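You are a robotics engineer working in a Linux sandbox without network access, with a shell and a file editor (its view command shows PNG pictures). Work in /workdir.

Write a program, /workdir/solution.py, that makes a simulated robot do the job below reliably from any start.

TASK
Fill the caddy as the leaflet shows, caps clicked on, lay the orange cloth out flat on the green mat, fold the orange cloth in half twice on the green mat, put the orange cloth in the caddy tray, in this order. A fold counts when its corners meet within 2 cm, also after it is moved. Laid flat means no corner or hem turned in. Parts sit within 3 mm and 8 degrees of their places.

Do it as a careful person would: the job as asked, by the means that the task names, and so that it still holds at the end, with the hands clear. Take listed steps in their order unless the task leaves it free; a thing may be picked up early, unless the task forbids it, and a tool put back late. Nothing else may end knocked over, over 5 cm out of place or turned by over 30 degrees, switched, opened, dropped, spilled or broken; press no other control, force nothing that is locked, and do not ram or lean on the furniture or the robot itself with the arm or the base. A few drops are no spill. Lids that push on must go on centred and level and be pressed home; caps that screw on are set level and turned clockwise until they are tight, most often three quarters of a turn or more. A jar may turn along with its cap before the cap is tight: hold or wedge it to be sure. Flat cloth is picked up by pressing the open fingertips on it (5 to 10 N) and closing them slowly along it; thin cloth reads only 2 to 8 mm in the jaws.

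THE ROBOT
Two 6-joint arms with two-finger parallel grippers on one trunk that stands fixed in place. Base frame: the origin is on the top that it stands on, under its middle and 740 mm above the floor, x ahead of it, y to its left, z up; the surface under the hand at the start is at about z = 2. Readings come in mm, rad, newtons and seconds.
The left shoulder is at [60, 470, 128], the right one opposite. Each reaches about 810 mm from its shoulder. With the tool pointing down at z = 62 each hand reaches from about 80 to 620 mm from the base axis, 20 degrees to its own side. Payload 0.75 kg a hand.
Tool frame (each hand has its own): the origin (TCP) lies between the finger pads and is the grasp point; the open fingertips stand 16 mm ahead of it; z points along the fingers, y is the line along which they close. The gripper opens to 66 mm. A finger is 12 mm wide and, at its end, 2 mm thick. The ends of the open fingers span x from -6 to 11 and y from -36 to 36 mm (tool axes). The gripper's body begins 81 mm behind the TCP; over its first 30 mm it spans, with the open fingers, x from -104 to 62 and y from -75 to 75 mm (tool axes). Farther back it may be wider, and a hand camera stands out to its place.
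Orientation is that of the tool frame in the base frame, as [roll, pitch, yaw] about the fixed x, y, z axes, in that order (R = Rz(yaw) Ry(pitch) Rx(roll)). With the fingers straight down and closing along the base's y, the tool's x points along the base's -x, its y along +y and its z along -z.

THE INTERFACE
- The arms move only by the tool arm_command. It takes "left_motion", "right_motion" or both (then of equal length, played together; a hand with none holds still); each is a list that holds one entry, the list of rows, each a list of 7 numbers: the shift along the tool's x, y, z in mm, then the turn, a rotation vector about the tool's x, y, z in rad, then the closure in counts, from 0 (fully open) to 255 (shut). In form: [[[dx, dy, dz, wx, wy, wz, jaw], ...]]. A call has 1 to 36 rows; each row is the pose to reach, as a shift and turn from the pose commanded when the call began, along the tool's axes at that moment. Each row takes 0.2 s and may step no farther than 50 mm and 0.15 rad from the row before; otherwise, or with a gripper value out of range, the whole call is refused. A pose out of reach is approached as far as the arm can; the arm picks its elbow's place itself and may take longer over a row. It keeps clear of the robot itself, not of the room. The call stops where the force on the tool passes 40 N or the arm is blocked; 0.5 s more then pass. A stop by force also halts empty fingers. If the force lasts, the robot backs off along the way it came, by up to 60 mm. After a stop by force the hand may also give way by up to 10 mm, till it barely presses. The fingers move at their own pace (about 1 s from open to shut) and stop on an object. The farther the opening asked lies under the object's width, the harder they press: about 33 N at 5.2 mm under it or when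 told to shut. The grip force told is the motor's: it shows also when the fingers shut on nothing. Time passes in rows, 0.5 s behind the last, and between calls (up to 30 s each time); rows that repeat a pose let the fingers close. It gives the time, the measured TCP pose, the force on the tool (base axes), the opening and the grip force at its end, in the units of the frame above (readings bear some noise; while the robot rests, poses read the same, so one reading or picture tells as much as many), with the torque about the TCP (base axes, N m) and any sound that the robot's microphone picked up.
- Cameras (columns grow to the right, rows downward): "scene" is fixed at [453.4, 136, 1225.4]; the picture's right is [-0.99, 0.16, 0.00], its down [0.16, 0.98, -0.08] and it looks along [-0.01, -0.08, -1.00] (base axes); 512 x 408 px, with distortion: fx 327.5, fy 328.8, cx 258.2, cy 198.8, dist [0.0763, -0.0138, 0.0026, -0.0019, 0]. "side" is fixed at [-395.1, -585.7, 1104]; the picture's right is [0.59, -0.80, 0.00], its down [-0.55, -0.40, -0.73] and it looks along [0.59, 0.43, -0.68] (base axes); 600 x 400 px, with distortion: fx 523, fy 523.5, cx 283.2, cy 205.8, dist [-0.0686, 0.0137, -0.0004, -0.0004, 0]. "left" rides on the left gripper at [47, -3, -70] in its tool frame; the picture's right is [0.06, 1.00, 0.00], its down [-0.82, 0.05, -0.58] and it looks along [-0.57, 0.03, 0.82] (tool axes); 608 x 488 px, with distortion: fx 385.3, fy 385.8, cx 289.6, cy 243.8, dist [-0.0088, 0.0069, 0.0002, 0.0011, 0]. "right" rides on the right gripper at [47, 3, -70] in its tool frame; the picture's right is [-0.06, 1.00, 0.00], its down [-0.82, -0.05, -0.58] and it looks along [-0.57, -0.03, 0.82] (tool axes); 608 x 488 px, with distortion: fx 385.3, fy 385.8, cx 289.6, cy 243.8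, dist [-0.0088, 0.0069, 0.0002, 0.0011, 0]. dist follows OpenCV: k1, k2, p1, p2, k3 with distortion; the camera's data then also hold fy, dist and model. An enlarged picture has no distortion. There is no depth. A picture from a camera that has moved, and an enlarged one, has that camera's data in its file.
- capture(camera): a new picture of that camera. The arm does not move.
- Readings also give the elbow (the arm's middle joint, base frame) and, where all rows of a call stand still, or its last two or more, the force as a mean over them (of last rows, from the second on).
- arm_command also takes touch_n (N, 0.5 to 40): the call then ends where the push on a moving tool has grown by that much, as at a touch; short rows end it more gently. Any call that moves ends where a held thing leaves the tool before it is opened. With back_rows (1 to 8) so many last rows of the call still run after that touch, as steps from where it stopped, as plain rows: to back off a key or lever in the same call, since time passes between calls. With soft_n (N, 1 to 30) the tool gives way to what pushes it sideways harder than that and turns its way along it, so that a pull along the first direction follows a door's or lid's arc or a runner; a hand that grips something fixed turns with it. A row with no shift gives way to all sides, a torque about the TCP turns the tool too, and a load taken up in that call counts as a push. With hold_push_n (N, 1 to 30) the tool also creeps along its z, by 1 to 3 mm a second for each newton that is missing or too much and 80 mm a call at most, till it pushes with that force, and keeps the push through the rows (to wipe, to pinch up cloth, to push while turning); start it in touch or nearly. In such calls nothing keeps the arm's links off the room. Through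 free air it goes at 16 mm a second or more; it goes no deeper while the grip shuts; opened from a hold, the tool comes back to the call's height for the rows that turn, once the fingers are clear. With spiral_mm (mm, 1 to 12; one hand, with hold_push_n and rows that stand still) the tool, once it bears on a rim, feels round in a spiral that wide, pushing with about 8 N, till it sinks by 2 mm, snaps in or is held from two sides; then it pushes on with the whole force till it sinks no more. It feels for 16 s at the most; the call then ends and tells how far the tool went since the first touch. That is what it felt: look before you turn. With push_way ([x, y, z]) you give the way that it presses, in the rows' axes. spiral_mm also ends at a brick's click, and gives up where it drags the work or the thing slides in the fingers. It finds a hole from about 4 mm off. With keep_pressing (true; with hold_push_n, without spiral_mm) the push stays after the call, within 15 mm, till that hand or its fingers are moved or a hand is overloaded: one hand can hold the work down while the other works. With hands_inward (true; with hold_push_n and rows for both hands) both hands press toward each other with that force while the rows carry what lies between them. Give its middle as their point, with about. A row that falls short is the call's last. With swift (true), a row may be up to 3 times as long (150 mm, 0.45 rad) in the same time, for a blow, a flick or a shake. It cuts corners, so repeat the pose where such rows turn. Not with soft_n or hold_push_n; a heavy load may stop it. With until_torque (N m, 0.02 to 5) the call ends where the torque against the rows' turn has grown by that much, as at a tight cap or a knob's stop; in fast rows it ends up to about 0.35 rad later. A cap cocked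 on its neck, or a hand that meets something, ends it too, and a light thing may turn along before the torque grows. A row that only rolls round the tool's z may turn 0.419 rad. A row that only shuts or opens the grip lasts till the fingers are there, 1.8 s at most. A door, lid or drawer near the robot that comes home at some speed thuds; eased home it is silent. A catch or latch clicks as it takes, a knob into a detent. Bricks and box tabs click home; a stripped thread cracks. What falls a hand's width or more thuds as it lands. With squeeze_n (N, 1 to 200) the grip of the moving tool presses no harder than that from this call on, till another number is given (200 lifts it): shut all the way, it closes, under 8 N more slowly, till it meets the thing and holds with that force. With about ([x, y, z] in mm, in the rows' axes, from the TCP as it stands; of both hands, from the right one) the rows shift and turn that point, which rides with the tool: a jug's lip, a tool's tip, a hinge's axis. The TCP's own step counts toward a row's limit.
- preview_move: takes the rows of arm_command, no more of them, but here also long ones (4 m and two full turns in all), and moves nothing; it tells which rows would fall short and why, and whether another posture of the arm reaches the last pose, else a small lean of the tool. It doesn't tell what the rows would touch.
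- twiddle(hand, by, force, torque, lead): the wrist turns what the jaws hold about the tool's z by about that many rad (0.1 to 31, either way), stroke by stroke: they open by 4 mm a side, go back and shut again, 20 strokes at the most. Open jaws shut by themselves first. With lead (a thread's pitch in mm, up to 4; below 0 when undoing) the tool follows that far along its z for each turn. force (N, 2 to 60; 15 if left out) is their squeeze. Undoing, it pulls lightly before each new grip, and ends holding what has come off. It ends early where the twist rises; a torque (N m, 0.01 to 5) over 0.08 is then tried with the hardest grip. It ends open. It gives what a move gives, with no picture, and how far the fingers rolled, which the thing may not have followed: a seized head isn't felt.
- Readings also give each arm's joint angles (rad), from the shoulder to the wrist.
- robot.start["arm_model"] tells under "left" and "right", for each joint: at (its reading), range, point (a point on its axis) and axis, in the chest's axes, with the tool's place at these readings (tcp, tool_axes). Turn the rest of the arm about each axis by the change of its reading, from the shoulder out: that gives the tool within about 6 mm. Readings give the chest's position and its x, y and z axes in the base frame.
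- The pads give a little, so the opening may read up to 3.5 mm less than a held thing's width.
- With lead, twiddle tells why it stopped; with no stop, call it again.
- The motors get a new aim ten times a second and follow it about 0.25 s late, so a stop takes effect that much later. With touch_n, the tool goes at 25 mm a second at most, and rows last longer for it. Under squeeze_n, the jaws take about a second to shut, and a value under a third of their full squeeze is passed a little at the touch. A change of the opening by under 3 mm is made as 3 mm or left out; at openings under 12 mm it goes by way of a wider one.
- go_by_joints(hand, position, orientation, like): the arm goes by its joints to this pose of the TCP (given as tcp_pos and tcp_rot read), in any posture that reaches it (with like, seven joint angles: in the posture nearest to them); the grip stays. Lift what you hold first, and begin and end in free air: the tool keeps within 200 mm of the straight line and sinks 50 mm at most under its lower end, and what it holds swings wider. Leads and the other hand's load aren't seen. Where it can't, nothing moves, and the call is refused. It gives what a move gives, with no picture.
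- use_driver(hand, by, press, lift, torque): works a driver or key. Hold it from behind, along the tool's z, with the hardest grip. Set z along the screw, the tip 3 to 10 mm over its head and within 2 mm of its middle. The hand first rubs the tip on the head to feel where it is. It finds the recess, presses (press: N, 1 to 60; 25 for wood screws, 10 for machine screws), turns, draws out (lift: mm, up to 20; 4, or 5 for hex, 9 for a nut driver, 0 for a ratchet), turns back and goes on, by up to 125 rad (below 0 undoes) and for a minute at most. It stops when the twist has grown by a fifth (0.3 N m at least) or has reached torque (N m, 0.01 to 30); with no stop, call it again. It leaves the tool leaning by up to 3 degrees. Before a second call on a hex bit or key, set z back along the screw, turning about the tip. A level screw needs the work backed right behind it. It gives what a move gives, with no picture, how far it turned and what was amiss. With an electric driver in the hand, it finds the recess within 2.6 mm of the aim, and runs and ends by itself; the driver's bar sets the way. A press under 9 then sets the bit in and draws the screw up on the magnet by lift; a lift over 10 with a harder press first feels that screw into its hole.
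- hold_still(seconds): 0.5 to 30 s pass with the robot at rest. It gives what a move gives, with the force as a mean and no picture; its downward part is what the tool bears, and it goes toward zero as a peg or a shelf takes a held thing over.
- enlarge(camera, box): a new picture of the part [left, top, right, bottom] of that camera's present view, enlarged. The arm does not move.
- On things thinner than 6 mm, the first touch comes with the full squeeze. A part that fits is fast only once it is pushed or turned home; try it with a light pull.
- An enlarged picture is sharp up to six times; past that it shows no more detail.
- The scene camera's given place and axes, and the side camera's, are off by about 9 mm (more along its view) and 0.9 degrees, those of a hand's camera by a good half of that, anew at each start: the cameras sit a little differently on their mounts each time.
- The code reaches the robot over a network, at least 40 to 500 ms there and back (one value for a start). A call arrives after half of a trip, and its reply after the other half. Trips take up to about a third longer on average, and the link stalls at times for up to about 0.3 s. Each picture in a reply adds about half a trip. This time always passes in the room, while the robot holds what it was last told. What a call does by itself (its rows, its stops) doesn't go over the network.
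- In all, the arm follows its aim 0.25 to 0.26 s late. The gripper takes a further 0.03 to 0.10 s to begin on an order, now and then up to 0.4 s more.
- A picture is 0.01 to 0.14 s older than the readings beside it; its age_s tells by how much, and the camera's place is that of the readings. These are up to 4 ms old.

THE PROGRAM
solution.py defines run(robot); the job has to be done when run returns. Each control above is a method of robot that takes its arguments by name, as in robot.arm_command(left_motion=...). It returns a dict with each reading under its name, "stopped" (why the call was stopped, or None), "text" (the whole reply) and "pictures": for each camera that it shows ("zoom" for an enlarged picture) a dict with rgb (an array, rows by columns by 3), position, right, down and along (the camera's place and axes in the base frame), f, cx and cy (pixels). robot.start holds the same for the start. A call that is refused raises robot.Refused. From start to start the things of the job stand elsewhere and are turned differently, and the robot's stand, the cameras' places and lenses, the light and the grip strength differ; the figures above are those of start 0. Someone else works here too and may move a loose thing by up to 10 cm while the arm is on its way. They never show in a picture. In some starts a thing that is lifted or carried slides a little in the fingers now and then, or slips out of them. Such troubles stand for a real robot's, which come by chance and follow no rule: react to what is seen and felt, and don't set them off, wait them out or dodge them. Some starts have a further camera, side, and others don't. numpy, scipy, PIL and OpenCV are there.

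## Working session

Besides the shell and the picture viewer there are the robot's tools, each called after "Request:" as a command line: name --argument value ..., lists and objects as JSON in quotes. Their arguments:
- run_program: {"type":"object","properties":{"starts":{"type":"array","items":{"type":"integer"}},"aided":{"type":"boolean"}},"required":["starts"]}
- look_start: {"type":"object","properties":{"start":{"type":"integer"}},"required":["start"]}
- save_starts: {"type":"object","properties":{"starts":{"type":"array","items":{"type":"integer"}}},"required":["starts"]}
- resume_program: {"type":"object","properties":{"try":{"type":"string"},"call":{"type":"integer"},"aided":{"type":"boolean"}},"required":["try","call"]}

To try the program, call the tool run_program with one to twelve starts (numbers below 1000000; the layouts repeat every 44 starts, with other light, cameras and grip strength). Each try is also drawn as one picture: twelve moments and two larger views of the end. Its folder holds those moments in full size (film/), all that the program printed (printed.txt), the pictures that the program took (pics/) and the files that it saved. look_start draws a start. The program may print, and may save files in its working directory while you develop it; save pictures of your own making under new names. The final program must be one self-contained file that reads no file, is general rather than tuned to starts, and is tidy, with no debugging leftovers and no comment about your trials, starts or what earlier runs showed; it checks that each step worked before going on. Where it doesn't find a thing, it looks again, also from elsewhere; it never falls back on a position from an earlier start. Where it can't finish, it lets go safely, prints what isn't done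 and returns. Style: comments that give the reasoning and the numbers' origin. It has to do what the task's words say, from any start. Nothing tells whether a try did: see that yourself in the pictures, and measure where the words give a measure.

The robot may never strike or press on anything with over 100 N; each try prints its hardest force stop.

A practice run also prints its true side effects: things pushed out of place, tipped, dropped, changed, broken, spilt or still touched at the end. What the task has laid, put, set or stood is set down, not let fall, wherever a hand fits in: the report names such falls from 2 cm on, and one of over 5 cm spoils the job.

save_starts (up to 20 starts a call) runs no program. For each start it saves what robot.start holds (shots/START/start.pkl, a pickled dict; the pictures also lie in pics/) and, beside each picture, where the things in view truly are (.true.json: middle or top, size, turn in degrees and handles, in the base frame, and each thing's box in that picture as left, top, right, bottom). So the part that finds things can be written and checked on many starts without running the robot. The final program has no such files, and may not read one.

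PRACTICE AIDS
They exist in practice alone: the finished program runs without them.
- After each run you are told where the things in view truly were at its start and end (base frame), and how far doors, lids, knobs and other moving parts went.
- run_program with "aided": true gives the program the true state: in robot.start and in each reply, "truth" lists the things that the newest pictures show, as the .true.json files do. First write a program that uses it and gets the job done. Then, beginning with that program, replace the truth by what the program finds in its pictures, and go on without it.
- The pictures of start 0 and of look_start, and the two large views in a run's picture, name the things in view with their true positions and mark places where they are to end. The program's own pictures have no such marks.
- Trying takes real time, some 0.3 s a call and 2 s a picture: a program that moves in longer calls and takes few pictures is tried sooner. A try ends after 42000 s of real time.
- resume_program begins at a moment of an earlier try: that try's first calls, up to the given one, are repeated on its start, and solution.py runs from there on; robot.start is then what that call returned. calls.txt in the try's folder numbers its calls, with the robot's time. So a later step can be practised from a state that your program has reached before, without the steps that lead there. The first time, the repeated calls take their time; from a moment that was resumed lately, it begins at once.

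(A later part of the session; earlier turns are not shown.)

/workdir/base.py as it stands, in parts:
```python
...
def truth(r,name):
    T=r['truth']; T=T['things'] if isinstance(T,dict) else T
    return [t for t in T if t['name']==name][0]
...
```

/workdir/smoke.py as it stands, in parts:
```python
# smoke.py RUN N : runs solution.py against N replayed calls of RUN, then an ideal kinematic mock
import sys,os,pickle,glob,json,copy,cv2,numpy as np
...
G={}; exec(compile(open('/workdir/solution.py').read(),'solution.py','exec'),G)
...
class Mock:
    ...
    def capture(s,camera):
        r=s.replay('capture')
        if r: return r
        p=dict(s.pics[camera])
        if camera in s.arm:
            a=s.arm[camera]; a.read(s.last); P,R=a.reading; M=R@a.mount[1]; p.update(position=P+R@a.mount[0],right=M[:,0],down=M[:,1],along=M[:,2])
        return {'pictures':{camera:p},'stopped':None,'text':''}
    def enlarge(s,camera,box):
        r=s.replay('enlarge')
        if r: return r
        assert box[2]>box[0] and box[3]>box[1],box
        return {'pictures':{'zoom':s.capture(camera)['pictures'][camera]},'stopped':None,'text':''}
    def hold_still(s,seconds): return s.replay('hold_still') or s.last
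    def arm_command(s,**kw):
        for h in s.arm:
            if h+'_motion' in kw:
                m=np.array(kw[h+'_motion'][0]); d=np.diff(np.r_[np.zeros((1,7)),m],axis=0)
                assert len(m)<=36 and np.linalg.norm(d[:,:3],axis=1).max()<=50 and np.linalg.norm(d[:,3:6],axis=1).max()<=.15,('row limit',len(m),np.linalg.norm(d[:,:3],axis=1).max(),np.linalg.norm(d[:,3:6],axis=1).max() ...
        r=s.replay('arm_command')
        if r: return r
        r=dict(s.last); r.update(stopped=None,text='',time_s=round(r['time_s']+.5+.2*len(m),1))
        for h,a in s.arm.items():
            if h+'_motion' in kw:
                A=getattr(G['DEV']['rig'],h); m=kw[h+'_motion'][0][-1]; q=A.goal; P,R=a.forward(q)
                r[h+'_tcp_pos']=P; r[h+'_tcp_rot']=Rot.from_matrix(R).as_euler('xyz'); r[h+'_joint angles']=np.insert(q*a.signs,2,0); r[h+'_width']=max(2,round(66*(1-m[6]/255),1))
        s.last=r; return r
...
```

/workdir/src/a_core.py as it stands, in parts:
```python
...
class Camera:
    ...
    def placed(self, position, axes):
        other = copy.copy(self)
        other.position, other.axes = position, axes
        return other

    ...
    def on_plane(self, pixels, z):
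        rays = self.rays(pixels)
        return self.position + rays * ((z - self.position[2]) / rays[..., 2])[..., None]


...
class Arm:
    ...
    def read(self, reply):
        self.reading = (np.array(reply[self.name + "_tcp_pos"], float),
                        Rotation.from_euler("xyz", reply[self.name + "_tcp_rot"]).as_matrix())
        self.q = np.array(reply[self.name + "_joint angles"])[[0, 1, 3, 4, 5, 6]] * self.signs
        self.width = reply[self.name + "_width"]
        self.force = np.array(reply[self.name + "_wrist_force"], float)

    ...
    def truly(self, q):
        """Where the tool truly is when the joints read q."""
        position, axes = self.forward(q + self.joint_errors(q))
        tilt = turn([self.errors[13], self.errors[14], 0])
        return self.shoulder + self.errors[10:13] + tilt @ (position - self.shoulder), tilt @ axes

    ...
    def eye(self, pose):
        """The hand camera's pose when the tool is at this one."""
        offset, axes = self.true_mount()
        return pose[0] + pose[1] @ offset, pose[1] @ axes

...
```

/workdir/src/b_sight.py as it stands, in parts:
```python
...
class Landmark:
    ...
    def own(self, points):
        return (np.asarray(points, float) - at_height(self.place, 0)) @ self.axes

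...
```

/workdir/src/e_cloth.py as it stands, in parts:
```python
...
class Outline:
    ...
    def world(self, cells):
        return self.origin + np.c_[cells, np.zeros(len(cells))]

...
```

```bash
cd /workdir && python3 - <<'E'
s=open('smoke.py').read()
s=s.replace('''p.update(position=P+R@a.mount[0],right=M[:,0],down=M[:,1],along=M[:,2])
        return {''','''p.update(position=P+R@a.mount[0],right=M[:,0],down=M[:,1],along=M[:,2])
            rig=G['DEV']['rig']; A=getattr(rig,camera)
            if rig.mat is not None and os.environ.get('CLOTH'):
                cx,cy,ang,hx,hy=map(float,os.environ['CLOTH'].split(',')); c=A.lens.placed(*A.eye(A.truly(a.q))); W=c.on_plane(np.indices((608,488)).T.astype(float),2)
                im=np.zeros((488,608,3),np.uint8); im[:]=(130,160,190); im[np.all(np.abs(rig.mat.own(W)[...,:2])<(175,210),-1)]=(70,140,90)
                K=G['Landmark']((cx,cy,ang)); im[np.all(np.abs(K.own(W)[...,:2])<(hx,hy),-1)]=(200,120,40); p['rgb']=im
                t=rig.robot.truth['orange cloth']; C=K.world([[hx,hy,3],[hx,-hy,3],[-hx,-hy,3],[-hx,hy,3]]); t['own_corners']=rig.mat.own(C)+[374,rig.robot.my,0]
        return {''')
s=s.replace("r=dict(s.last); r.update(stopped=None","r=dict(s.last); r.pop('truth',None); r.update(stopped=None")
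open('smoke.py','w').write(s)
E
export OMP_NUM_THREADS=1; CLOTH=360,-60,0.5,130,130 python3 smoke.py runs/008_start0 33; cut -c1-200 /tmp/smoke/out.txt | tail -n +15 | head -50
```

```text
  #34 t=60.6 w=6 l n=18 jaw=0 p=[247.2 -95.7 222. ] err=[-0.  0.  0.] F=[0.9, -1.6, 0.6] wd=66.0 
  #34 t=60.6 w=6 r n=18 jaw=0 p=[ 174.1 -421.3  319.1] err=[0. 0. 0.] F=[-0.9, 0.6, -3.3] wd=66.0 
  #35 sight left n=72 share=1.00 tip moved [-0.   0.1  0. ] rot 0.01
  #36 sight right n=152 share=1.00 tip moved [-0.2 -1.5  0.3] rot 0.07
  CLOTH round 0 area 39241 [[412, 116, 3], [536, -112, 3], [308, -236, 3], [184, -8, 3]] 0.24 66.0
  V [([215, -62], None), ([238, -40], None), ([498, -40], None), ([537, -109], 1), ([309, -235], 2)]
  SINGLE [ 537. -109.    3.]
  #37 t=63.7 w=7 r n=13 jaw=108 p=[514.6 -96.4 129.2] err=[0. 0. 0.] F=[-0.9, 0.6, -3.3] wd=38.0 
  #38 t=65.0 w=7 r n=4 jaw=108 p=[515.6 -94.7  26.2] err=[ 0.  0. -0.] F=[-0.9, 0.6, -3.3] wd=38.0 
  #39 t=66.3 w=7 r n=4 jaw=108 p=[515.6 -94.7  26.2] err=[ 0.  0. -0.] F=[-0.9, 0.6, -3.3] wd=38.0 {'hold_push_n': 6}
  #40 t=68.0 w=7 r n=6 jaw=255 p=[515.6 -94.7  26.2] err= F=[-0.9, 0.6, -3.3] wd=2 {'hold_push_n': 6}
  #41 t=68.9 w=7 r n=2 jaw=255 p=[515.6 -94.7  26.2] err= F=[-0.9, 0.6, -3.3] wd=2 
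  #42 t=72.2 w=7 r n=14 jaw=255 p=[ 328.2 -300.4  403.9] err=[0. 0. 0.] F=[-0.9, 0.6, -3.3] wd=2 
  #43 t=76.3 w=7 r n=18 jaw=255 p=[ 328.2 -300.4  403.9] err=[0. 0. 0.] F=[-0.9, 0.6, -3.3] wd=2 
  CLOTH hang [[412, 116, 3], [536, -112, 3], [308, -236, 3], [184, -8, 3]] 0.24 66.0
  #45 t=80.8 w=7 r n=20 jaw=255 p=[326.6 115.1  23.6] err=[ 0.  0. -0.] F=[-0.9, 0.6, -3.3] wd=2 
  #46 t=82.5 w=7 r n=6 jaw=108 p=[326.6 115.1  23.6] err=[ 0.  0. -0.] F=[-0.9, 0.6, -3.3] wd=38.0 
  #47 t=83.8 w=7 r n=4 jaw=108 p=[325.6 131.5 136. ] err=[0. 0. 0.] F=[-0.9, 0.6, -3.3] wd=38.0 
  -> True
  #48 t=86.3 w=7 l n=10 jaw=0 p=[254.4  97.9 319.1] err=[-0.  0.  0.] F=[0.9, -1.6, 0.6] wd=66.0 
  #48 t=86.3 w=7 r n=10 jaw=0 p=[ 236.9 -205.6  319.1] err=[-0.  0.  0.] F=[-0.9, 0.6, -3.3] wd=66.0 
  #49 t=88.2 w=7 l n=7 jaw=0 p=[254.4  97.9 319.1] err=[-0.  0.  0.] F=[0.9, -1.6, 0.6] wd=66.0 
  #49 t=88.2 w=7 r n=7 jaw=0 p=[ 236.9 -205.6  319.1] err=[-0.  0.  0.] F=[-0.9, 0.6, -3.3] wd=66.0 
  #50 sight left n=181 share=0.98 tip moved [-0.1  0.2 -0.2] rot 0.04
  #51 no sighting right
  CLOTH round 1 area 66854 [[412, 116, 3], [536, -112, 3], [308, -236, 3], [184, -8, 3]] 0.24 66.0
  V [([185, -9], 3), ([412, 116], 0), ([535, -109], 1), ([309, -234], 2)]
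  PAIR [ 309. -234.    3.] [185.  -9.   3.] adj True D 256.9065978132909 score 481.39123139636126 anchors [214.2 -41.6   3. ] [ 297.8 -193.4    3. ]
  #52 t=91.3 w=8 l n=13 jaw=108 p=[207.7 -23.5 129. ] err=[0. 0. 0.] F=[0.9, -1.6, 0.6] wd=38.0 
  #52 t=91.3 w=8 r n=13 jaw=108 p=[ 309.6 -208.6  129. ] err=[-0. -0. -0.] F=[-0.9, 0.6, -3.3] wd=38.0 
  #53 t=92.2 w=8 l n=2 jaw=108 p=[207.7 -23.5 129. ] err=[0. 0. 0.] F=[0.9, -1.6, 0.6] wd=38.0 
  #53 t=92.2 w=8 r n=2 jaw=108 p=[ 309.6 -208.6  129. ] err=[-0. -0. -0.] F=[-0.9, 0.6, -3.3] wd=38.0 
  #54 t=93.3 w=8 l n=3 jaw=108 p=[207.6 -23.6  26. ] err=[-0. -0.  0.] F=[0.9, -1.6, 0.6] wd=38.0 
  #54 t=93.3 w=8 r n=3 jaw=108 p=[ 309.7 -208.6   26. ] err=[ 0.1 -0.1 -0. ] F=[-0.9, 0.6, -3.3] wd=38.0 
  #55 t=94.6 w=8 l n=4 jaw=108 p=[207.6 -23.6  26. ] err=[-0. -0.  0.] F=[0.9, -1.6, 0.6] wd=38.0 {'hold_push_n': 6}
  #55 t=94.6 w=8 r n=4 jaw=108 p=[ 309.7 -208.6   26. ] err=[ 0.1 -0.1 -0. ] F=[-0.9, 0.6, -3.3] wd=38.0 {'hold_push_n': 6}
  #56 t=96.3 w=8 l n=6 jaw=255 p=[207.6 -23.6  26. ] err= F=[0.9, -1.6, 0.6] wd=2 {'hold_push_n': 6}
  #56 t=96.3 w=8 r n=6 jaw=255 p=[ 309.7 -208.6   26. ] err= F=[-0.9, 0.6, -3.3] wd=2 {'hold_push_n': 6}
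  #57 t=97.2 w=8 l n=2 jaw=255 p=[207.6 -23.6  26. ] err= F=[0.9, -1.6, 0.6] wd=2 
  #57 t=97.2 w=8 r n=2 jaw=255 p=[ 309.7 -208.6   26. ] err= F=[-0.9, 0.6, -3.3] wd=2 
  #58 t=102.1 w=8 l n=22 jaw=255 p=[507.3  93.  302.1] err=[-0.  0.  0.] F=[0.9, -1.6, 0.6] wd=2 
  #58 t=102.1 w=8 r n=22 jaw=255 p=[507.6 -92.9 302.5] err=[0. 0. 0.] F=[-0.9, 0.6, -3.3] wd=2 
  CLOTH hang2 [[412, 116, 3], [536, -112, 3], [308, -236, 3], [184, -8, 3]] 0.24 66.0
  #60 t=105.8 w=8 l n=16 jaw=255 p=[235.   86.8  24. ] err=[-0. -0.  0.] F=[0.9, -1.6, 0.6] wd=2 
  #60 t=105.8 w=8 r n=16 jaw=255 p=[234.8 -86.5  24. ] err=[-0. -0. -0.] F=[-0.9, 0.6, -3.3] wd=2 
  CLOTH laid [[412, 116, 3], [536, -112, 3], [308, -236, 3], [184, -8, 3]] 0.24 66.0
  #61 t=107.5 w=8 l n=6 jaw=108 p=[235.   86.8  24. ] err=[-0. -0.  0.] F=[0.9, -1.6, 0.6] wd=38.0 
  #61 t=107.5 w=8 r n=6 jaw=108 p=[234.8 -86.5  24. ] err=[-0. -0. -0.] F=[-0.9, 0.6, -3.3] wd=38.0 
  #62 t=108.8 w=8 l n=4 jaw=108 p=[235.  105.8 139. ] err=[ 0. -0.  0.] F=[0.9, -1.6, 0.6] wd=38.0 
  #62 t=108.8 w=8 r n=4 jaw=108 p=[ 234.8 -105.5  139. ] err=[-0.  0. -0.] F=[-0.9, 0.6, -3.3] wd=38.0 
```

Request:
run_program --starts '[0,1,2,3,4,5]' --aided true

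```text
start 0: the program ran to its end; ended at 81 s after 51 calls; force stops 0; side effects: none; picture: runs/011_start0/film.png
truly, at the start (base frame, mm): screen spray middle [521.0, 206.0, 45.0], turned 75.0 degrees; putty pot middle [591.0, 72.0, 22.0], turned -143.0 degrees; red dust brush middle [535.0, 291.0, 39.0], turned -65.0 degrees; yellow swab tube middle [617.0, 315.0, 35.0], turned 80.0 degrees; teal spray cap middle [651.0, 364.0, 13.0], turned 139.0 degrees; purple pot cap middle [592.0, 159.0, 5.0], turned -45.0 degrees; black tube cap middle [646.0, 234.0, 7.0], turned 14.0 degrees; orange cloth middle [360.0, -372.0, 21.0], its own corners [[334.0, -402.0, 1.0], [409.0, -458.0, 1.0], [375.0, -459.0, 14.0], [321.0, -250.0, 1.0]], 24% lying open; green mat top [374.0, -40.0, 2.0], turned -90.0 degrees; caddy tray top [306.0, 280.0, 4.0], turned -90.0 degrees; test charger middle [345.0, 795.0, 19.0], turned -90.0 degrees; yellow mended phone middle [467.0, 755.0, 77.0], turned -90.0 degrees; green mended phone middle [467.0, 675.0, 77.0], turned -90.0 degrees; blue mended phone middle [467.0, 835.0, 77.0], turned -90.0 degrees; charging lead plug middle [282.0, 602.0, 4.0], turned 0.0 degrees; charging lead plug middle [324.0, 602.0, 4.0], turned 0.0 degrees
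truly, at the end (base frame, mm): screen spray middle [521.0, 206.0, 45.0], turned 75.0 degrees; putty pot middle [591.0, 72.0, 22.0], turned -143.0 degrees; red dust brush middle [535.0, 291.0, 39.0], turned -65.0 degrees; yellow swab tube middle [617.0, 315.0, 35.0], turned 80.0 degrees; teal spray cap middle [651.0, 364.0, 13.0], turned 139.0 degrees; purple pot cap middle [592.0, 159.0, 5.0], turned -45.0 degrees; black tube cap middle [646.0, 234.0, 7.0], turned 14.0 degrees; orange cloth middle [327.0, -144.0, 18.0], its own corners [[384.0, -113.0, 3.0], [305.0, -238.0, 3.0], [309.0, -118.0, 3.0], [376.0, -42.0, 3.0]], 26% lying open; green mat top [374.0, -40.0, 2.0], turned -90.0 degrees; caddy tray top [306.0, 280.0, 4.0], turned -90.0 degrees; caddy leaflet middle [646.0, -275.0, 133.0], turned -90.0 degrees; care caddy middle [337.0, 280.0, 12.0], turned -90.0 degrees

start 1: the program ran to its end; ended at 82 s after 54 calls; force stops 0; side effects: none; picture: runs/011_start1/film.png
truly, at the start (base frame, mm): screen spray middle [573.0, 208.0, 45.0], turned 158.0 degrees; putty pot middle [521.0, 387.0, 22.0], turned 178.0 degrees; red dust brush middle [519.0, 222.0, 39.0], turned -114.0 degrees; yellow swab tube middle [658.0, 302.0, 35.0], turned -37.0 degrees; teal spray cap middle [674.0, 208.0, 13.0], turned -160.0 degrees; purple pot cap middle [593.0, 134.0, 5.0], turned -78.0 degrees; black tube cap middle [538.0, 263.0, 7.0], turned -82.0 degrees; orange cloth middle [294.0, -382.0, 20.0], its own corners [[275.0, -410.0, 1.0], [361.0, -463.0, 1.0], [296.0, -453.0, 14.0], [293.0, -292.0, 1.0]], 20% lying open; green mat top [374.0, -40.0, 2.0], turned -90.0 degrees; caddy tray top [306.0, 280.0, 4.0], turned -90.0 degrees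; test charger middle [345.0, 795.0, 19.0], turned -90.0 degrees; yellow mended phone middle [467.0, 755.0, 77.0], turned -90.0 degrees; green mended phone middle [467.0, 675.0, 77.0], turned -90.0 degrees; blue mended phone middle [467.0, 835.0, 77.0], turned -90.0 degrees; charging lead plug middle [324.0, 602.0, 4.0], turned 0.0 degrees; charging lead plug middle [282.0, 602.0, 4.0], turned 0.0 degrees
truly, at the end (base frame, mm): screen spray middle [573.0, 208.0, 45.0], turned 158.0 degrees; putty pot middle [521.0, 387.0, 22.0], turned 178.0 degrees; red dust brush middle [519.0, 222.0, 39.0], turned -114.0 degrees; yellow swab tube middle [658.0, 302.0, 35.0], turned -37.0 degrees; teal spray cap middle [674.0, 208.0, 13.0], turned -160.0 degrees; purple pot cap middle [593.0, 134.0, 5.0], turned -78.0 degrees; black tube cap middle [538.0, 263.0, 7.0], turned -82.0 degrees; orange cloth middle [389.0, -147.0, 21.0], its own corners [[379.0, -117.0, 7.0], [307.0, -31.0, 3.0], [358.0, -87.0, 4.0], [359.0, -274.0, 1.0]], 35% lying open; green mat top [374.0, -40.0, 2.0], turned -90.0 degrees; caddy tray top [306.0, 280.0, 4.0], turned -90.0 degrees; caddy leaflet middle [646.0, -285.0, 133.0], turned -90.0 degrees; care caddy middle [337.0, 280.0, 12.0], turned -90.0 degrees

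start 2: the program ran to its end; ended at 162 s after 88 calls; force stops 3, the hardest at 51 N; side effects: ck cloth is still touched; picture: runs/011_start2/film.png
truly, at the start (base frame, mm): screen spray middle [657.0, 304.0, 45.0], turned -129.0 degrees; putty pot middle [499.0, 484.0, 22.0], turned -152.0 degrees; red dust brush middle [663.0, 216.0, 39.0], turned -74.0 degrees; yellow swab tube middle [504.0, 308.0, 35.0], turned -109.0 degrees; teal spray cap middle [672.0, 74.0, 13.0], turned -77.0 degrees; purple pot cap middle [609.0, 366.0, 5.0], turned -14.0 degrees; black tube cap middle [547.0, 377.0, 7.0], turned -16.0 degrees; orange cloth middle [294.0, -376.0, 21.0], its own corners [[261.0, -414.0, 1.0], [331.0, -473.0, 1.0], [273.0, -443.0, 45.0], [328.0, -278.0, 1.0]], 22% lying open; green mat top [374.0, -40.0, 2.0], turned -90.0 degrees; caddy tray top [306.0, 280.0, 4.0], turned -90.0 degrees; yellow mended phone middle [467.0, 755.0, 77.0], turned -90.0 degrees; green mended phone middle [467.0, 675.0, 77.0], turned -90.0 degrees; test charger middle [345.0, 795.0, 19.0], turned -90.0 degrees; blue mended phone middle [467.0, 835.0, 77.0], turned -90.0 degrees; black mended phone middle [467.0, 595.0, 77.0], turned -90.0 degrees; charging lead plug middle [324.0, 602.0, 4.0], turned 0.0 degrees
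truly, at the end (base frame, mm): screen spray middle [657.0, 304.0, 45.0], turned -129.0 degrees; putty pot middle [499.0, 484.0, 22.0], turned -152.0 degrees; red dust brush middle [663.0, 216.0, 39.0], turned -74.0 degrees; yellow swab tube middle [504.0, 308.0, 35.0], turned -109.0 degrees; teal spray cap middle [672.0, 74.0, 13.0], turned -77.0 degrees; purple pot cap middle [609.0, 366.0, 5.0], turned -14.0 degrees; black tube cap middle [547.0, 377.0, 7.0], turned -16.0 degrees; orange cloth middle [358.0, -2.0, 10.0], its own corners [[351.0, -24.0, 3.0], [346.0, 77.0, 15.0], [349.0, -22.0, 5.0], [363.0, -154.0, 3.0]], 42% lying open; green mat top [374.0, -40.0, 2.0], turned -90.0 degrees; caddy tray top [305.0, 282.0, 4.0], turned -90.0 degrees; care caddy middle [336.0, 282.0, 12.0], turned -90.0 degrees; caddy leaflet middle [646.0, -285.0, 133.0], turned -90.0 degrees; white charging lead middle [381.0, 494.0, 2.0]; white charging lead middle [303.0, 494.0, 2.0]

start 3: the program ran to its end; ended at 93 s after 54 calls; force stops 0; side effects: none; picture: runs/011_start3/film.png
truly, at the start (base frame, mm): screen spray middle [657.0, 239.0, 45.0], turned -93.0 degrees; putty pot middle [585.0, 358.0, 22.0], turned 84.0 degrees; red dust brush middle [504.0, 371.0, 39.0], turned -60.0 degrees; yellow swab tube middle [523.0, 313.0, 35.0], turned -42.0 degrees; teal spray cap middle [686.0, 397.0, 13.0], turned -120.0 degrees; purple pot cap middle [633.0, 92.0, 5.0], turned -174.0 degrees; black tube cap middle [713.0, 249.0, 7.0], turned 69.0 degrees; orange cloth middle [344.0, -389.0, 18.0], its own corners [[312.0, -400.0, 1.0], [357.0, -495.0, 4.0], [304.0, -448.0, 12.0], [396.0, -293.0, 1.0]], 24% lying open; green mat top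 [374.0, -40.0, 2.0], turned -90.0 degrees; caddy tray top [306.0, 280.0, 4.0], turned -90.0 degrees; test charger middle [345.0, 795.0, 19.0], turned -90.0 degrees; yellow mended phone middle [467.0, 755.0, 77.0], turned -90.0 degrees; blue mended phone middle [467.0, 835.0, 77.0], turned -90.0 degrees; green mended phone middle [467.0, 675.0, 77.0], turned -90.0 degrees; charging lead plug middle [282.0, 602.0, 4.0], turned 0.0 degrees; charging lead plug middle [324.0, 602.0, 4.0], turned 0.0 degrees
truly, at the end (base frame, mm): screen spray middle [657.0, 239.0, 45.0], turned -93.0 degrees; putty pot middle [585.0, 358.0, 22.0], turned 84.0 degrees; red dust brush middle [504.0, 371.0, 39.0], turned -60.0 degrees; yellow swab tube middle [523.0, 313.0, 35.0], turned -42.0 degrees; teal spray cap middle [686.0, 397.0, 13.0], turned -120.0 degrees; purple pot cap middle [633.0, 92.0, 5.0], turned -174.0 degrees; black tube cap middle [713.0, 249.0, 7.0], turned 69.0 degrees; orange cloth middle [329.0, -121.0, 17.0], its own corners [[346.0, -148.0, 4.0], [346.0, -170.0, 49.0], [346.0, -118.0, 6.0], [302.0, -208.0, 3.0]], 24% lying open; green mat top [374.0, -40.0, 2.0], turned -90.0 degrees; caddy tray top [306.0, 280.0, 4.0], turned -90.0 degrees; caddy leaflet middle [649.0, -278.0, 133.0], turned -90.0 degrees; care caddy middle [337.0, 280.0, 12.0], turned -90.0 degrees

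start 4: the program ran to its end; ended at 121 s after 67 calls; force stops 1, the hardest at 46 N; side effects: none; picture: runs/011_start4/film.png
truly, at the start (base frame, mm): screen spray middle [591.0, 235.0, 45.0], turned 178.0 degrees; putty pot middle [669.0, 275.0, 22.0], turned -3.0 degrees; red dust brush middle [560.0, 317.0, 39.0], turned -81.0 degrees; yellow swab tube middle [461.0, 411.0, 35.0], turned 150.0 degrees; teal spray cap middle [656.0, -19.0, 13.0], turned -50.0 degrees; purple pot cap middle [680.0, 442.0, 5.0], turned -62.0 degrees; black tube cap middle [689.0, 157.0, 7.0], turned 75.0 degrees; orange cloth middle [283.0, -396.0, 15.0], its own corners [[262.0, -416.0, 1.0], [351.0, -465.0, 1.0], [293.0, -464.0, 33.0], [276.0, -298.0, 1.0]], 21% lying open; green mat top [374.0, -40.0, 2.0], turned -90.0 degrees; caddy tray top [306.0, 280.0, 4.0], turned -90.0 degrees; yellow mended phone middle [467.0, 755.0, 77.0], turned -90.0 degrees; green mended phone middle [467.0, 675.0, 77.0], turned -90.0 degrees; test charger middle [345.0, 795.0, 19.0], turned -90.0 degrees; blue mended phone middle [467.0, 835.0, 77.0], turned -90.0 degrees; black mended phone middle [467.0, 595.0, 77.0], turned -90.0 degrees; charging lead plug middle [324.0, 602.0, 4.0], turned 0.0 degrees
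truly, at the end (base frame, mm): screen spray middle [591.0, 235.0, 45.0], turned 178.0 degrees; putty pot middle [669.0, 275.0, 22.0], turned -3.0 degrees; red dust brush middle [560.0, 317.0, 39.0], turned -81.0 degrees; yellow swab tube middle [461.0, 411.0, 35.0], turned 150.0 degrees; teal spray cap middle [656.0, -19.0, 13.0], turned -50.0 degrees; purple pot cap middle [680.0, 442.0, 5.0], turned -62.0 degrees; black tube cap middle [689.0, 157.0, 7.0], turned 75.0 degrees; orange cloth middle [387.0, -119.0, 20.0], its own corners [[327.0, -79.0, 3.0], [372.0, 4.0, 3.0], [363.0, -111.0, 3.0], [409.0, -263.0, 2.0]], 32% lying open; green mat top [374.0, -40.0, 2.0], turned -90.0 degrees; caddy tray top [306.0, 280.0, 4.0], turned -90.0 degrees; care caddy middle [337.0, 280.0, 12.0], turned -90.0 degrees

start 5: the program ran to its end; ended at 193 s after 116 calls; force stops 0; side effects: none; picture: runs/011_start5/film.png
truly, at the start (base frame, mm): screen spray middle [532.0, 505.0, 45.0], turned -39.0 degrees; putty pot middle [546.0, 335.0, 22.0], turned -46.0 degrees; red dust brush middle [575.0, 276.0, 39.0], turned -83.0 degrees; yellow swab tube middle [516.0, 231.0, 35.0], turned 42.0 degrees; teal spray cap middle [621.0, 288.0, 13.0], turned -82.0 degrees; purple pot cap middle [640.0, 168.0, 5.0], turned 141.0 degrees; black tube cap middle [624.0, 67.0, 7.0], turned 113.0 degrees; orange cloth middle [403.0, -366.0, 23.0], its own corners [[360.0, -384.0, 1.0], [413.0, -471.0, 1.0], [366.0, -425.0, 32.0], [434.0, -295.0, 1.0]], 20% lying open; green mat top [374.0, -40.0, 2.0], turned -90.0 degrees; caddy tray top [306.0, 280.0, 4.0], turned -90.0 degrees; care caddy middle [337.0, 280.0, 12.0], turned -90.0 degrees; white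 charging lead middle [381.0, 494.0, 2.0]; white charging lead middle [303.0, 494.0, 2.0]; caddy leaflet middle [646.0, -285.0, 133.0], turned -90.0 degrees; white charging lead middle [225.0, 494.0, 2.0]; black mended phone middle [467.0, 595.0, 77.0], turned -90.0 degrees
truly, at the end (base frame, mm): screen spray middle [532.0, 505.0, 45.0], turned -39.0 degrees; putty pot middle [546.0, 335.0, 22.0], turned -46.0 degrees; red dust brush middle [575.0, 276.0, 39.0], turned -83.0 degrees; yellow swab tube middle [516.0, 231.0, 35.0], turned 42.0 degrees; teal spray cap middle [621.0, 288.0, 13.0], turned -82.0 degrees; purple pot cap middle [640.0, 168.0, 5.0], turned 141.0 degrees; black tube cap middle [624.0, 67.0, 7.0], turned 113.0 degrees; orange cloth middle [357.0, -17.0, 7.0], its own corners [[466.0, 119.0, 3.0], [489.0, -130.0, 3.0], [258.0, -169.0, 3.0], [204.0, 84.0, 3.0]], 83% lying open; green mat top [374.0, -40.0, 2.0], turned -90.0 degrees; caddy tray top [306.0, 280.0, 4.0], turned -90.0 degrees; care caddy middle [337.0, 280.0, 12.0], turned -90.0 degrees
```

```bash
cd /workdir; for s in 0 1 2 3 4 5; do echo "== $s"; grep -v "sight\|^  #" runs/011_start$s/out.txt | cut -c1-200 | grep -v "^    \|^  File\|Traceback"; done
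```

```text
== 0
  CLOTH round 0 area 17839 [[326, -400, 1], [401, -456, 1], [367, -457, 14], [313, -248, 1]] 0.24 66.0
  V [([316, -250], 3), ([366, -268], None), ([418, -374], None), ([423, -421], None), ([401, -455], 1), ([354, -450], None), ([313, -400], None), ([287, -351], None)]
  SINGLE [ 316. -250.    3.]
  CLOTH hang [[382, -327, 161], [307, -322, 52], [294, -287, 160], [354, -296, 378]] 0.13 400.0
  -> True
  CLOTH round 1 area 18210 [[377, -111, 3], [297, -236, 3], [302, -116, 3], [369, -40, 3]] 0.26 55.0
  V [([352, -263], None), ([319, -257], None), ([288, -228], None), ([260, -151], None), ([283, -84], None), ([331, -29], None), ([360, -16], None), ([384, -61], None), ([368, -257], None)]
  PAIR [360. -16.   3.] [ 352. -263.    3.] adj False D 247.12952069714376 score 235.27007483310265 anchors [353.4 -61.    3. ] [ 344.6 -220.     3. ]
TypeError: 'NoneType' object is not subscriptable

== 1
  CLOTH round 0 area 13167 [[272, -413, 1], [357, -467, 1], [292, -456, 14], [291, -295, 1]] 0.2 63.0
  V [([233, -303], None), ([291, -297], 3), ([368, -427], None), ([356, -465], 1), ([312, -461], None), ([264, -424], None), ([232, -342], None)]
  SINGLE [ 356. -465.    3.]
  CLOTH hang [[339, -260, 159], [329, -286, 378], [356, -227, 166], [368, -350, 56]] 0.16 399.0
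  -> True
  CLOTH round 1 area 28550 [[378, -121, 7], [307, -34, 3], [358, -91, 4], [357, -278, 1]] 0.35 70.0
  V [([307, -36], 1), ([374, -52], None), ([472, -126], None), ([499, -199], None), ([448, -267], None), ([425, -278], None), ([358, -275], 3), ([324, -184], None), ([301, -59], None)]
  PAIR [301. -59.   3.] [ 358. -275.    3.] adj False D 223.3942702935776 score 336.4284936329523 anchors [318.2 -82.    3. ] [ 361.2 -234.6    3. ]
TypeError: 'NoneType' object is not subscriptable

== 2
  CLOTH round 0 area 13344 [[259, -414, 1], [329, -472, 1], [271, -443, 45], [325, -278, 1]] 0.22 52.0
  V [([278, -273], None), ([327, -279], 3), ([354, -417], None), ([325, -470], 1), ([280, -460], None), ([244, -348], None), ([259, -290], None)]
  SINGLE [ 325. -470.    3.]
  CLOTH hang [[369, -341, 172], [329, -316, 353], [352, -317, 147], [260, -299, 58]] 0.14 387.0
  -> True
  CLOTH round 1 area 12564 [[379, -177, 3], [404, -184, 3], [381, -129, 3], [270, -233, 5]] 0.24 80.0
  V [([237, -170], None), ([274, -128], None), ([293, -118], None), ([386, -124], 2), ([438, -167], None), ([310, -228], None)]
  SINGLE [ 386. -124.    3.]
  CLOTH hang [[307, -258, 144], [318, -306, 324], [318, -276, 188], [336, -337, 76]] 0.16 383.0
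  -> True
  CLOTH round 2 area 35963 [[348, -23, 3], [347, 103, 26], [346, -21, 7], [330, -165, 3]] 0.47 33.0
  V [([330, -163], 3), ([269, -69], None), ([253, -25], None), ([347, 149], None), ([355, 152], None), ([386, 146], None), ([406, 109], None), ([430, -23], None), ([433, -87], None), ([427, -106], Non
  PAIR [ 427. -106.    3.] [386. 146.   3.] adj False D 255.31353273964936 score 257.6422040921087 anchors [383.1 105.2   3. ] [413.9 -65.2   3. ]
  -> False
  CLOTH round 3 area 30257 [[348, -23, 3], [341, 76, 26], [346, -21, 6], [360, -153, 3]] 0.41 32.0
  V [([350, 133], None), ([363, 128], None), ([396, 88], None), ([421, 35], None), ([432, -86], None), ([361, -151], 3), ([309, -106], None), ([257, -25], None), ([332, 115], None)]
  PAIR [ 361. -151.    3.] [396.  88.   3.] adj False D 241.54916683772686 score 254.9579622382002 anchors [379.2  53.2   3. ] [ 363.8 -106.2    3. ]
TypeError: 'NoneType' object is not subscriptable

== 3
  CLOTH round 0 area 17887 [[317, -405, 1], [361, -500, 4], [308, -453, 12], [401, -298, 1]] 0.24 47.0
  V [([361, -500], 1), ([329, -477], None), ([312, -451], None), ([295, -400], None), ([299, -352], None), ([316, -311], None), ([335, -283], None), ([352, -278], None), ([400, -299], 3), ([407, -410]
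  SINGLE [ 361. -500.    3.]
  CLOTH hang [[325, -331, 149], [323, -272, 346], [346, -311, 161], [310, -255, 52]] 0.16 385.0
  -> True
  CLOTH round 1 area 20262 [[352, -153, 4], [352, -175, 49], [352, -123, 6], [308, -213, 3]] 0.24 58.0
  V [([236, -130], None), ([278, -79], None), ([319, -51], None), ([368, -54], None), ([405, -78], None), ([428, -107], None), ([426, -141], None), ([407, -187], None), ([381, -210], None), ([307, -21
  PAIR [ 428. -107.    3.] [ 236. -130.    3.] adj False D 193.3726971420733 score 66.45151086785592 anchors [ 385.1 -111.3    3. ] [ 282.9 -121.7    3. ]
TypeError: 'NoneType' object is not subscriptable

== 4
  CLOTH round 0 area 14304 [[269, -416, 1], [358, -465, 1], [300, -464, 33], [283, -298, 1]] 0.21 52.0
  V [([240, -308], None), ([284, -298], 3), ([340, -362], None), ([373, -426], None), ([358, -464], 1), ([318, -462], None), ([253, -438], None), ([232, -365], None)]
  SINGLE [ 358. -464.    3.]
  CLOTH hang [[311, -298, 159], [347, -296, 359], [347, -270, 154], [393, -324, 53]] 0.14 391.0
  -> True
  CLOTH round 1 area 21019 [[334, -79, 3], [379, 4, 3], [370, -111, 3], [416, -263, 2]] 0.32 67.0
  V [([417, -264], 3), ([369, -232], None), ([335, -196], None), ([336, -79], 0), ([364, -6], None), ([378, 2], 1), ([407, -10], None), ([435, -35], None), ([496, -126], None), ([434, -249], None)]
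  PAIR [336. -79.   3.] [ 417. -264.    3.] adj True D 201.95544062985775 score 333.0898417065009 anchors [ 354.5 -119.7    3. ] [ 405.4 -222.6    3. ]
  unreachable [[True, False, False, False, False, False, False], [False, False, False, False, False, False, False]]
  -> False
  CLOTH round 2 area 20944 [[334, -79, 3], [379, 4, 3], [370, -111, 3], [416, -263, 2]] 0.32 67.0
  V [([419, -263], 3), ([342, -209], None), ([334, -188], None), ([335, -79], 0), ([364, -5], None), ([378, 2], 1), ([411, -12], None), ([434, -33], None), ([496, -126], None), ([434, -249], None)]
  PAIR [335. -79.   3.] [ 419. -263.    3.] adj True D 202.2671500763285 score 331.9575916948507 anchors [ 355.8 -117.7    3. ] [ 405.1 -221.7    3. ]
  unreachable [[True, False, False, False, False, False, False], [False, False, False, False, False, False, False]]
  -> False
  CLOTH round 3 area 23799 [[334, -79, 3], [379, 4, 3], [370, -111, 3], [416, -263, 2]] 0.32 67.0
  V [([417, -263], 3), ([333, -203], None), ([336, -81], 0), ([380, 3], 1), ([434, -34], None), ([462, -81], None), ([467, -172], None), ([433, -250], None)]
  PAIR [336. -81.   3.] [ 417. -263.    3.] adj True D 199.21094347449892 score 322.3197747773297 anchors [ 352.6 -117.7    3. ] [ 403.3 -221.6    3. ]
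  unreachable [[True, False, False, False, False, False, False], [False, False, False, False, False, False, False]]
  -> False
  CLOTH round 4 area 23806 [[334, -79, 3], [379, 4, 3], [370, -111, 3], [416, -263, 2]] 0.32 67.0
  V [([418, -263], 3), ([348, -220], None), ([332, -197], None), ([337, -79], 0), ([381, 3], 1), ([433, -32], None), ([463, -81], None), ([467, -171], None), ([434, -248], None)]
  PAIR [337. -79.   3.] [ 418. -263.    3.] adj True D 201.03979705520993 score 322.73486266717794 anchors [ 351.5 -117.7    3. ] [ 404.3 -221.6    3. ]
  unreachable [[True, False, False, False, False, False, False], [False, False, False, False, False, False, False]]
  -> False
  CLOTH end area 23840 [[334, -79, 3], [379, 4, 3], [370, -111, 3], [416, -263, 2]] 0.32 67.0
== 5
  CLOTH round 0 area 14152 [[362, -381, 1], [416, -468, 1], [368, -422, 32], [435, -292, 1]] 0.2 53.0
  V [([425, -266], None), ([445, -290], None), ([471, -359], None), ([458, -423], None), ([413, -467], 1), ([381, -445], None), ([366, -380], 0), ([364, -319], None), ([406, -271], None)]
  SINGLE [ 413. -467.    3.]
  CLOTH hang [[356, -370, 154], [301, -282, 340], [328, -304, 158], [286, -258, 54]] 0.17 384.0
  -> True
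  CLOTH round 1 area 17108 [[365, -257, 1], [408, -249, 38], [349, -224, 3], [303, -209, 3]] 0.24 59.0
  V [([226, -153], None), ([244, -140], None), ([371, -125], None), ([418, -217], None), ([424, -250], None), ([363, -256], 0), ([289, -239], None), ([247, -202], None)]
  PAIR [ 424. -250.    3.] [ 226. -153.    3.] adj False D 220.4835594777987 score 134.51498356320067 anchors [ 272.8 -159.9    3. ] [ 380.9 -229.6    3. ]
  CLOTH hang2 [[493, -1, 70], [490, -75, 290], [481, 87, 115], [542, 104, 189]] 0.23 295.0
  CLOTH laid [[376, -4, 3], [228, -64, 29], [328, 72, 3], [319, 108, 3]] 0.35 65.0
  -> True
  CLOTH round 2 area 25940 [[376, -5, 3], [220, -89, 14], [329, 72, 3], [321, 114, 3]] 0.37 66.0
  V [([219, -83], None), ([243, 74], None), ([271, 118], None), ([335, 131], None), ([422, 45], None), ([427, 27], None), ([415, -29], None), ([269, -78], None)]
  PAIR [271. 118.   3.] [219. -83.   3.] adj False D 207.6174366473105 score 207.92905530004612 anchors [274.2  79.6   3. ] [239.8 -44.6   3. ]
  CLOTH hang2 [[568, 2, 97], [507, -73, 299], [516, 35, 116], [537, 71, 241]] 0.18 301.0
  CLOTH laid [[451, 0, 3], [277, -84, 36], [386, 15, 3], [300, 72, 8]] 0.37 56.0
  -> True
  CLOTH round 3 area 25920 [[455, -2, 3], [237, -96, 9], [370, 20, 3], [271, 70, 8]] 0.37 58.0
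  V [([217, 73], None), ([283, 106], None), ([396, 57], None), ([427, 33], None), ([454, -2], 0), ([386, -57], None), ([237, -91], 1)]
  PAIR [237. -91.   3.] [454.  -2.   3.] adj True D 234.54210709380095 score 396.620064751567 anchors [410.4 -13.2   3. ] [274.6 -63.8   3. ]
  -> False
  CLOTH round 4 area 26276 [[454, -9, 3], [231, -83, 3], [370, 19, 3], [271, 70, 8]] 0.37 48.0
  V [([217, 76], None), ([285, 106], None), ([397, 53], None), ([453, -7], 0), ([387, -62], None), ([231, -81], 1)]
  PAIR [231. -81.   3.] [453.  -7.   3.] adj True D 234.00854685246006 score 382.9349502396111 anchors [409. -17.   3.] [271. -61.   3.]
  CLOTH hang2 [[139, 81, 268], [161, -96, 273], [193, -111, 70], [130, 60, 26]] 0.18 300.0
  CLOTH laid [[466, 82, 2], [491, -103, 3], [258, -167, 3], [200, 85, 3]] 0.78 31.0
  -> True
  CLOTH end area 62714 [[463, 123, 3], [488, -126, 3], [258, -167, 3], [201, 85, 3]] 0.83 29.0
```

```bash
cd /workdir && for s in 0 5; do echo "== $s"; grep "^  #\|TEXT" runs/011_start$s/out.txt | grep -v sight | cut -c1-170 | sed -n '3,14p'; done; for s in 1 2 3 4; do echo "== $s"; grep "^  #\|TEXT" runs/011_start$s/out.txt | grep -v sight | cut -c1-170 | sed -n '6,12p'; done; grep -B1 -A3 TEXT runs/011_start[24]/out.txt | cut -c18-220 | head -30
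```

```text
== 0
  #37 t=59.6 w=193 r n=8 jaw=108 p=[ 334.6 -263.8  129.4] err=[ 1.5 -0.6  0.4] F=[1.0, 0.7, 1.9] wd=38.1 
  #38 t=60.9 w=199 r n=3 jaw=108 p=[ 334.2 -263.3   26.6] err=[ 1.1 -0.1  0.6] F=[1.1, -0.5, 1.9] wd=38.1 
  #39 t=62.4 w=212 r n=4 jaw=108 p=[ 335.1 -262.7   18.3] err=[ 2.   0.5 -7.7] F=[-0.5, -0.6, 9.7] wd=38.1 {'hold_push_n': 6}
  #40 t=64.3 w=232 r n=6 jaw=255 p=[ 345.4 -264.9   18.1] err= F=[-7.1, -1.2, 8.3] wd=5.0 {'hold_push_n': 6}
  #41 t=65.4 w=253 r n=2 jaw=255 p=[ 345.7 -264.7   18.3] err= F=[-6.4, -1.7, 9.3] wd=5.0 
  #42 t=70.1 w=311 r n=20 jaw=255 p=[ 341.6 -306.3  405.7] err=[ 7.6 -5.9  1.6] F=[-0.6, 0.0, -3.7] wd=1.8 
  #44 t=73.0 w=339 r n=20 jaw=255 p=[ 342.1 -103.7  227.3] err=[  10.1 -217.9  203.1] F=[-4.2, -6.8, -4.1] wd=1.8 
  #45 t=74.6 w=351 r n=6 jaw=108 p=[ 344.  -102.   226.8] err= F=[-3.6, -5.4, -2.2] wd=13.8 
  #46 t=76.0 w=354 r n=7 jaw=108 p=[ 343.9 -101.5  226.8] err=[  13.  -232.    89.9] F=[-0.7, -2.3, 0.1] wd=37.8 
  #47 t=77.3 w=359 l n=9 jaw=0 p=[237.1 -79.8 228.2] err=[ -17.2 -177.7  -91. ] F=[-1.2, -13.0, 1.7] wd=65.3 
  #47 t=77.3 w=359 r n=9 jaw=0 p=[ 329.9 -120.3  242.7] err=[ 93.2  85.4 -76.4] F=[9.9, 11.8, 3.6] wd=65.9 
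  #50 t=79.8 w=369 l n=16 jaw=108 p=[253.5 -72.6 228.7] err=[-101.5  -34.    99.8] F=[1.4, -3.9, -1.6] wd=38.1 
== 5
  #39 t=62.6 w=204 r n=7 jaw=108 p=[ 407.1 -446.7  129.6] err=[ 0.  -3.9  0.6] F=[0.4, 0.4, 2.3] wd=38.0 
  #40 t=63.9 w=210 r n=3 jaw=108 p=[ 404.9 -445.4   25.4] err=[-2.2 -2.5 -0.6] F=[1.2, -0.2, 1.6] wd=38.0 
  #41 t=64.7 w=216 r n=1 jaw=108 p=[ 407.2 -443.3   24.2] err=[ 0.1 -0.5 -1.8] F=[-5.8, -1.7, 1.5] wd=38.0 
  #42 t=65.6 w=224 r n=1 jaw=108 p=[ 407.3 -443.    25.3] err=[ 0.2 -0.1 -0.7] F=[1.1, -1.5, -3.4] wd=38.0 
  #43 t=67.1 w=241 r n=4 jaw=108 p=[ 413.  -442.5   22.9] err=[ 5.8  0.4 -3.1] F=[-0.4, -0.7, 1.8] wd=38.0 {'hold_push_n': 6}
  #44 t=69.0 w=275 r n=6 jaw=255 p=[ 405.4 -433.9   17.9] err= F=[5.6, -2.7, 8.4] wd=1.0 {'hold_push_n': 6}
  #45 t=70.1 w=287 r n=2 jaw=255 p=[ 405.3 -433.2   17.9] err= F=[5.5, -2.3, 8.4] wd=1.0 
  #46 t=73.6 w=320 r n=14 jaw=255 p=[ 328.9 -304.   350.2] err=[ -3.8  -3.  -53.4] F=[-4.2, -3.2, -4.6] wd=1.0 
  #47 t=77.1 w=346 r n=14 jaw=255 p=[ 319.3 -295.3  392.2] err=[-13.4   5.7 -11.5] F=[1.7, 1.9, -0.4] wd=1.0 
  #49 t=79.5 w=367 r n=20 jaw=255 p=[ 333.7 -179.5  286.7] err=[   2.3 -293.8  263.5] F=[-0.5, -13.9, 11.8] wd=1.0 
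  #50 t=81.1 w=380 r n=6 jaw=108 p=[ 335.1 -177.4  285.6] err= F=[0.3, -13.2, 11.3] wd=13.2 
  #51 t=82.0 w=386 r n=10 jaw=108 p=[ 338.5 -180.1  285.1] err=[   8.1 -310.9  149.6] F=[5.1, -13.5, 15.9] wd=34.6 
== 1
  #40 t=59.0 w=209 r n=4 jaw=108 p=[ 355.7 -443.1   17.3] err=[ 0.9  1.  -8.7] F=[-1.0, 1.4, 8.8] wd=38.2 {'hold_push_n': 6}
  #41 t=60.8 w=227 r n=6 jaw=255 p=[ 360.9 -432.4   17.1] err= F=[-4.5, -4.7, 8.2] wd=1.8 {'hold_push_n': 6}
  #42 t=61.8 w=239 r n=2 jaw=255 p=[ 360.9 -431.9   17.4] err= F=[-4.6, -4.2, 8.3] wd=1.8 
  #43 t=66.0 w=296 r n=18 jaw=255 p=[ 352.4 -346.   261.8] err=[  16.4  -45.7 -142. ] F=[-3.0, -3.1, -3.5] wd=1.7 
  #44 t=69.8 w=331 r n=16 jaw=255 p=[ 340.8 -291.5  396.4] err=[ 4.8  8.7 -7.4] F=[3.5, 1.5, 1.8] wd=1.7 
  #45 t=72.9 w=355 r n=13 jaw=255 p=[ 339.6 -293.6  405.7] err=[3.6 6.6 1.8] F=[-0.2, 0.2, -4.1] wd=1.7 
  #47 t=75.8 w=383 r n=20 jaw=255 p=[346.1 -88.2 223.5] err=[  11.7 -203.5  199.9] F=[-3.3, -12.3, 4.9] wd=1.7 
== 2
  #40 t=69.4 w=235 r n=1 jaw=108 p=[ 306.6 -454.9   25.5] err=[-0.4 -1.9 -0.5] F=[-0.9, 0.0, -2.9] wd=38.0 
  #41 t=70.5 w=249 r n=1 jaw=108 p=[ 308.  -455.4   26.8] err=[ 1.  -2.4  0.8] F=[-0.4, -0.6, -3.7] wd=38.0 
  #42 t=72.1 w=269 r n=4 jaw=108 p=[ 313.  -454.8   23.1] err=[ 6.  -1.8 -2.9] F=[-0.7, -0.6, 2.6] wd=38.0 {'hold_push_n': 6}
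  #43 t=74.1 w=294 r n=6 jaw=255 p=[ 302.1 -453.8   19.8] err= F=[6.6, -2.5, 7.0] wd=2.2 {'hold_push_n': 6}
  #44 t=75.3 w=309 r n=2 jaw=255 p=[ 302.3 -453.8   19.8] err= F=[6.6, -1.5, 8.0] wd=2.2 
  #45 t=79.8 w=353 r n=18 jaw=255 p=[ 322.  -302.5  388.2] err=[ -9.9  -2.  -15.6] F=[-0.8, -0.7, -3.6] wd=2.0 
  #46 t=81.8 w=375 r n=6 jaw=255 p=[ 321.9 -301.7  394.5] err=[-10.   -1.3  -9.3] F=[1.6, 1.4, -1.0] wd=2.0 
== 3
  #40 t=68.5 w=241 r n=1 jaw=108 p=[ 356.8 -477.1   25. ] err=[ 0.6  0.1 -1. ] F=[0.1, 1.5, -3.2] wd=38.1 
  #41 t=70.1 w=263 r n=4 jaw=108 p=[ 362.8 -477.3   23.2] err=[ 6.7 -0.1 -2.8] F=[0.5, 0.5, 2.7] wd=38.1 {'hold_push_n': 6}
  #42 t=72.1 w=291 r n=6 jaw=255 p=[ 349.9 -472.5   20.8] err= F=[7.2, -1.9, 5.1] wd=1.9 {'hold_push_n': 6}
  #43 t=73.3 w=303 r n=2 jaw=255 p=[ 349.1 -472.5   20.3] err= F=[6.6, -1.7, 4.6] wd=1.9 
  #44 t=76.9 w=341 r n=14 jaw=255 p=[ 331.6 -308.1  354.2] err=[-10.3  -7.3 -49.5] F=[-4.1, -1.8, -5.9] wd=1.9 
  #45 t=80.1 w=368 r n=12 jaw=255 p=[ 332.1 -295.4  394.4] err=[-9.8  5.4 -9.3] F=[1.7, 2.2, 0.2] wd=1.9 
  #47 t=83.4 w=398 r n=20 jaw=255 p=[ 341.4 -119.8  252.3] err=[   0.8 -234.3  229.1] F=[-4.8, -22.9, 18.3] wd=1.9 
== 4
  #40 t=75.0 w=253 r n=1 jaw=108 p=[ 359.8 -446.3   25.7] err=[ 1.1 -3.2 -0.3] F=[0.1, -1.0, -4.1] wd=38.0 
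  #41 t=76.1 w=268 r n=1 jaw=108 p=[ 357.9 -447.2   25. ] err=[-0.9 -4.1 -1. ] F=[4.9, -1.1, -1.4] wd=38.0 
  #42 t=77.8 w=286 r n=4 jaw=108 p=[ 358.8 -445.9   19.9] err=[ 0.1 -2.8 -6.1] F=[1.1, -0.7, 2.3] wd=38.0 {'hold_push_n': 6}
  #43 t=79.9 w=309 r n=6 jaw=255 p=[ 364.6 -433.    17.7] err= F=[-5.2, -4.4, 9.2] wd=1.1 {'hold_push_n': 6}
  #44 t=81.2 w=324 r n=2 jaw=255 p=[ 364.7 -432.7   17.5] err= F=[-5.3, -3.0, 10.0] wd=1.1 
  #45 t=85.8 w=374 r n=18 jaw=255 p=[ 358.2 -350.4  254.1] err=[  16.6  -49.6 -149.6] F=[-4.4, -2.4, -3.9] wd=1.1 
  #46 t=90.1 w=416 r n=16 jaw=255 p=[ 345.  -297.1  386.4] err=[  3.4   3.7 -17.2] F=[2.5, 0.6, -0.1] wd=1.1 
ut.txt-  #48 t=85.2 w=411 r n=20 jaw=255 p=[ 351.3 -149.3  252.6] err=[  21.  -264.4  229. ] F=[6.1, 3.6, 2.8] wd=2.0 
ut.txt:     TEXT 
ut.txt-  #49 t=87.2 w=426 r n=6 jaw=108 p=[ 356.3 -146.3  259.3] err= F=[-3.5, -20.7, -4.0] wd=38.3 
ut.txt-  #50 t=88.7 w=430 r n=9 jaw=108 p=[ 386.5 -129.3  257.9] err=[  57.4 -260.8  121.9] F=[6.4, 4.7, 2.8] wd=38.3 
ut.txt:     TEXT 
ut.txt-  -> True
ut.txt-  #51 t=92.2 w=437 l n=13 jaw=0 p=[278.6  45.7 271.3] err=[ 21.4 -51.7 -47.8] F=[0.8, -2.8, -1.4] wd=66.0 
ut.txt-  #51 t=92.2 w=437 r n=13 jaw=0 p=[ 284.9 -169.7  296.1] err=[ 45.2  35.3 -23. ] F=[2.9, 4.2, 3.1] wd=66.0 

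ut.txt-  #88 t=161.5 w=1012 r n=1 jaw=108 p=[ 358.  -101.    23.4] err=[-6.  24.4 -2.6] F=[0.1, 1.4, 4.6] wd=38.2 
ut.txt:     TEXT 
ut.txt-Traceback (most recent call last):
ut.txt-  File "solution.py", line 1109, in dev_run
ut.txt-    try: job(rig)

ut.txt-  #49 t=97.8 w=474 r n=20 jaw=255 p=[390.1 -74.4 190.9] err=[  49.8 -188.9  167.7] F=[1.7, -3.3, 3.1] wd=1.1 
ut.txt:     TEXT 
ut.txt-  #50 t=100.0 w=489 r n=6 jaw=108 p=[388.1 -74.8 203.9] err= F=[-5.6, -17.3, -4.0] wd=38.4 
ut.txt-  #51 t=101.5 w=495 r n=7 jaw=108 p=[400.9 -60.7 213.4] err=[  61.8 -191.7   77.9] F=[9.4, -16.7, 13.0] wd=38.4 
ut.txt-  -> True

ut.txt-  #55 t=105.8 w=514 r n=12 jaw=0 p=[388.1 -63.9 213.1] err=[ 131.    86.5 -106.1] F=[2.4, 3.2, 1.2] wd=65.9 
ut.txt:     TEXT 
ut.txt-  #56 no sighting left
ut.txt-  #57 sight right n=235 share=0.98 tip moved [-0.   0.4 -0.7] rot 0.06
ut.txt-  CLOTH round 2 area 20944 [[334, -79, 3], [379, 4, 3], [370, -111, 3], [416, -263, 2]] 0.32 67.0
```

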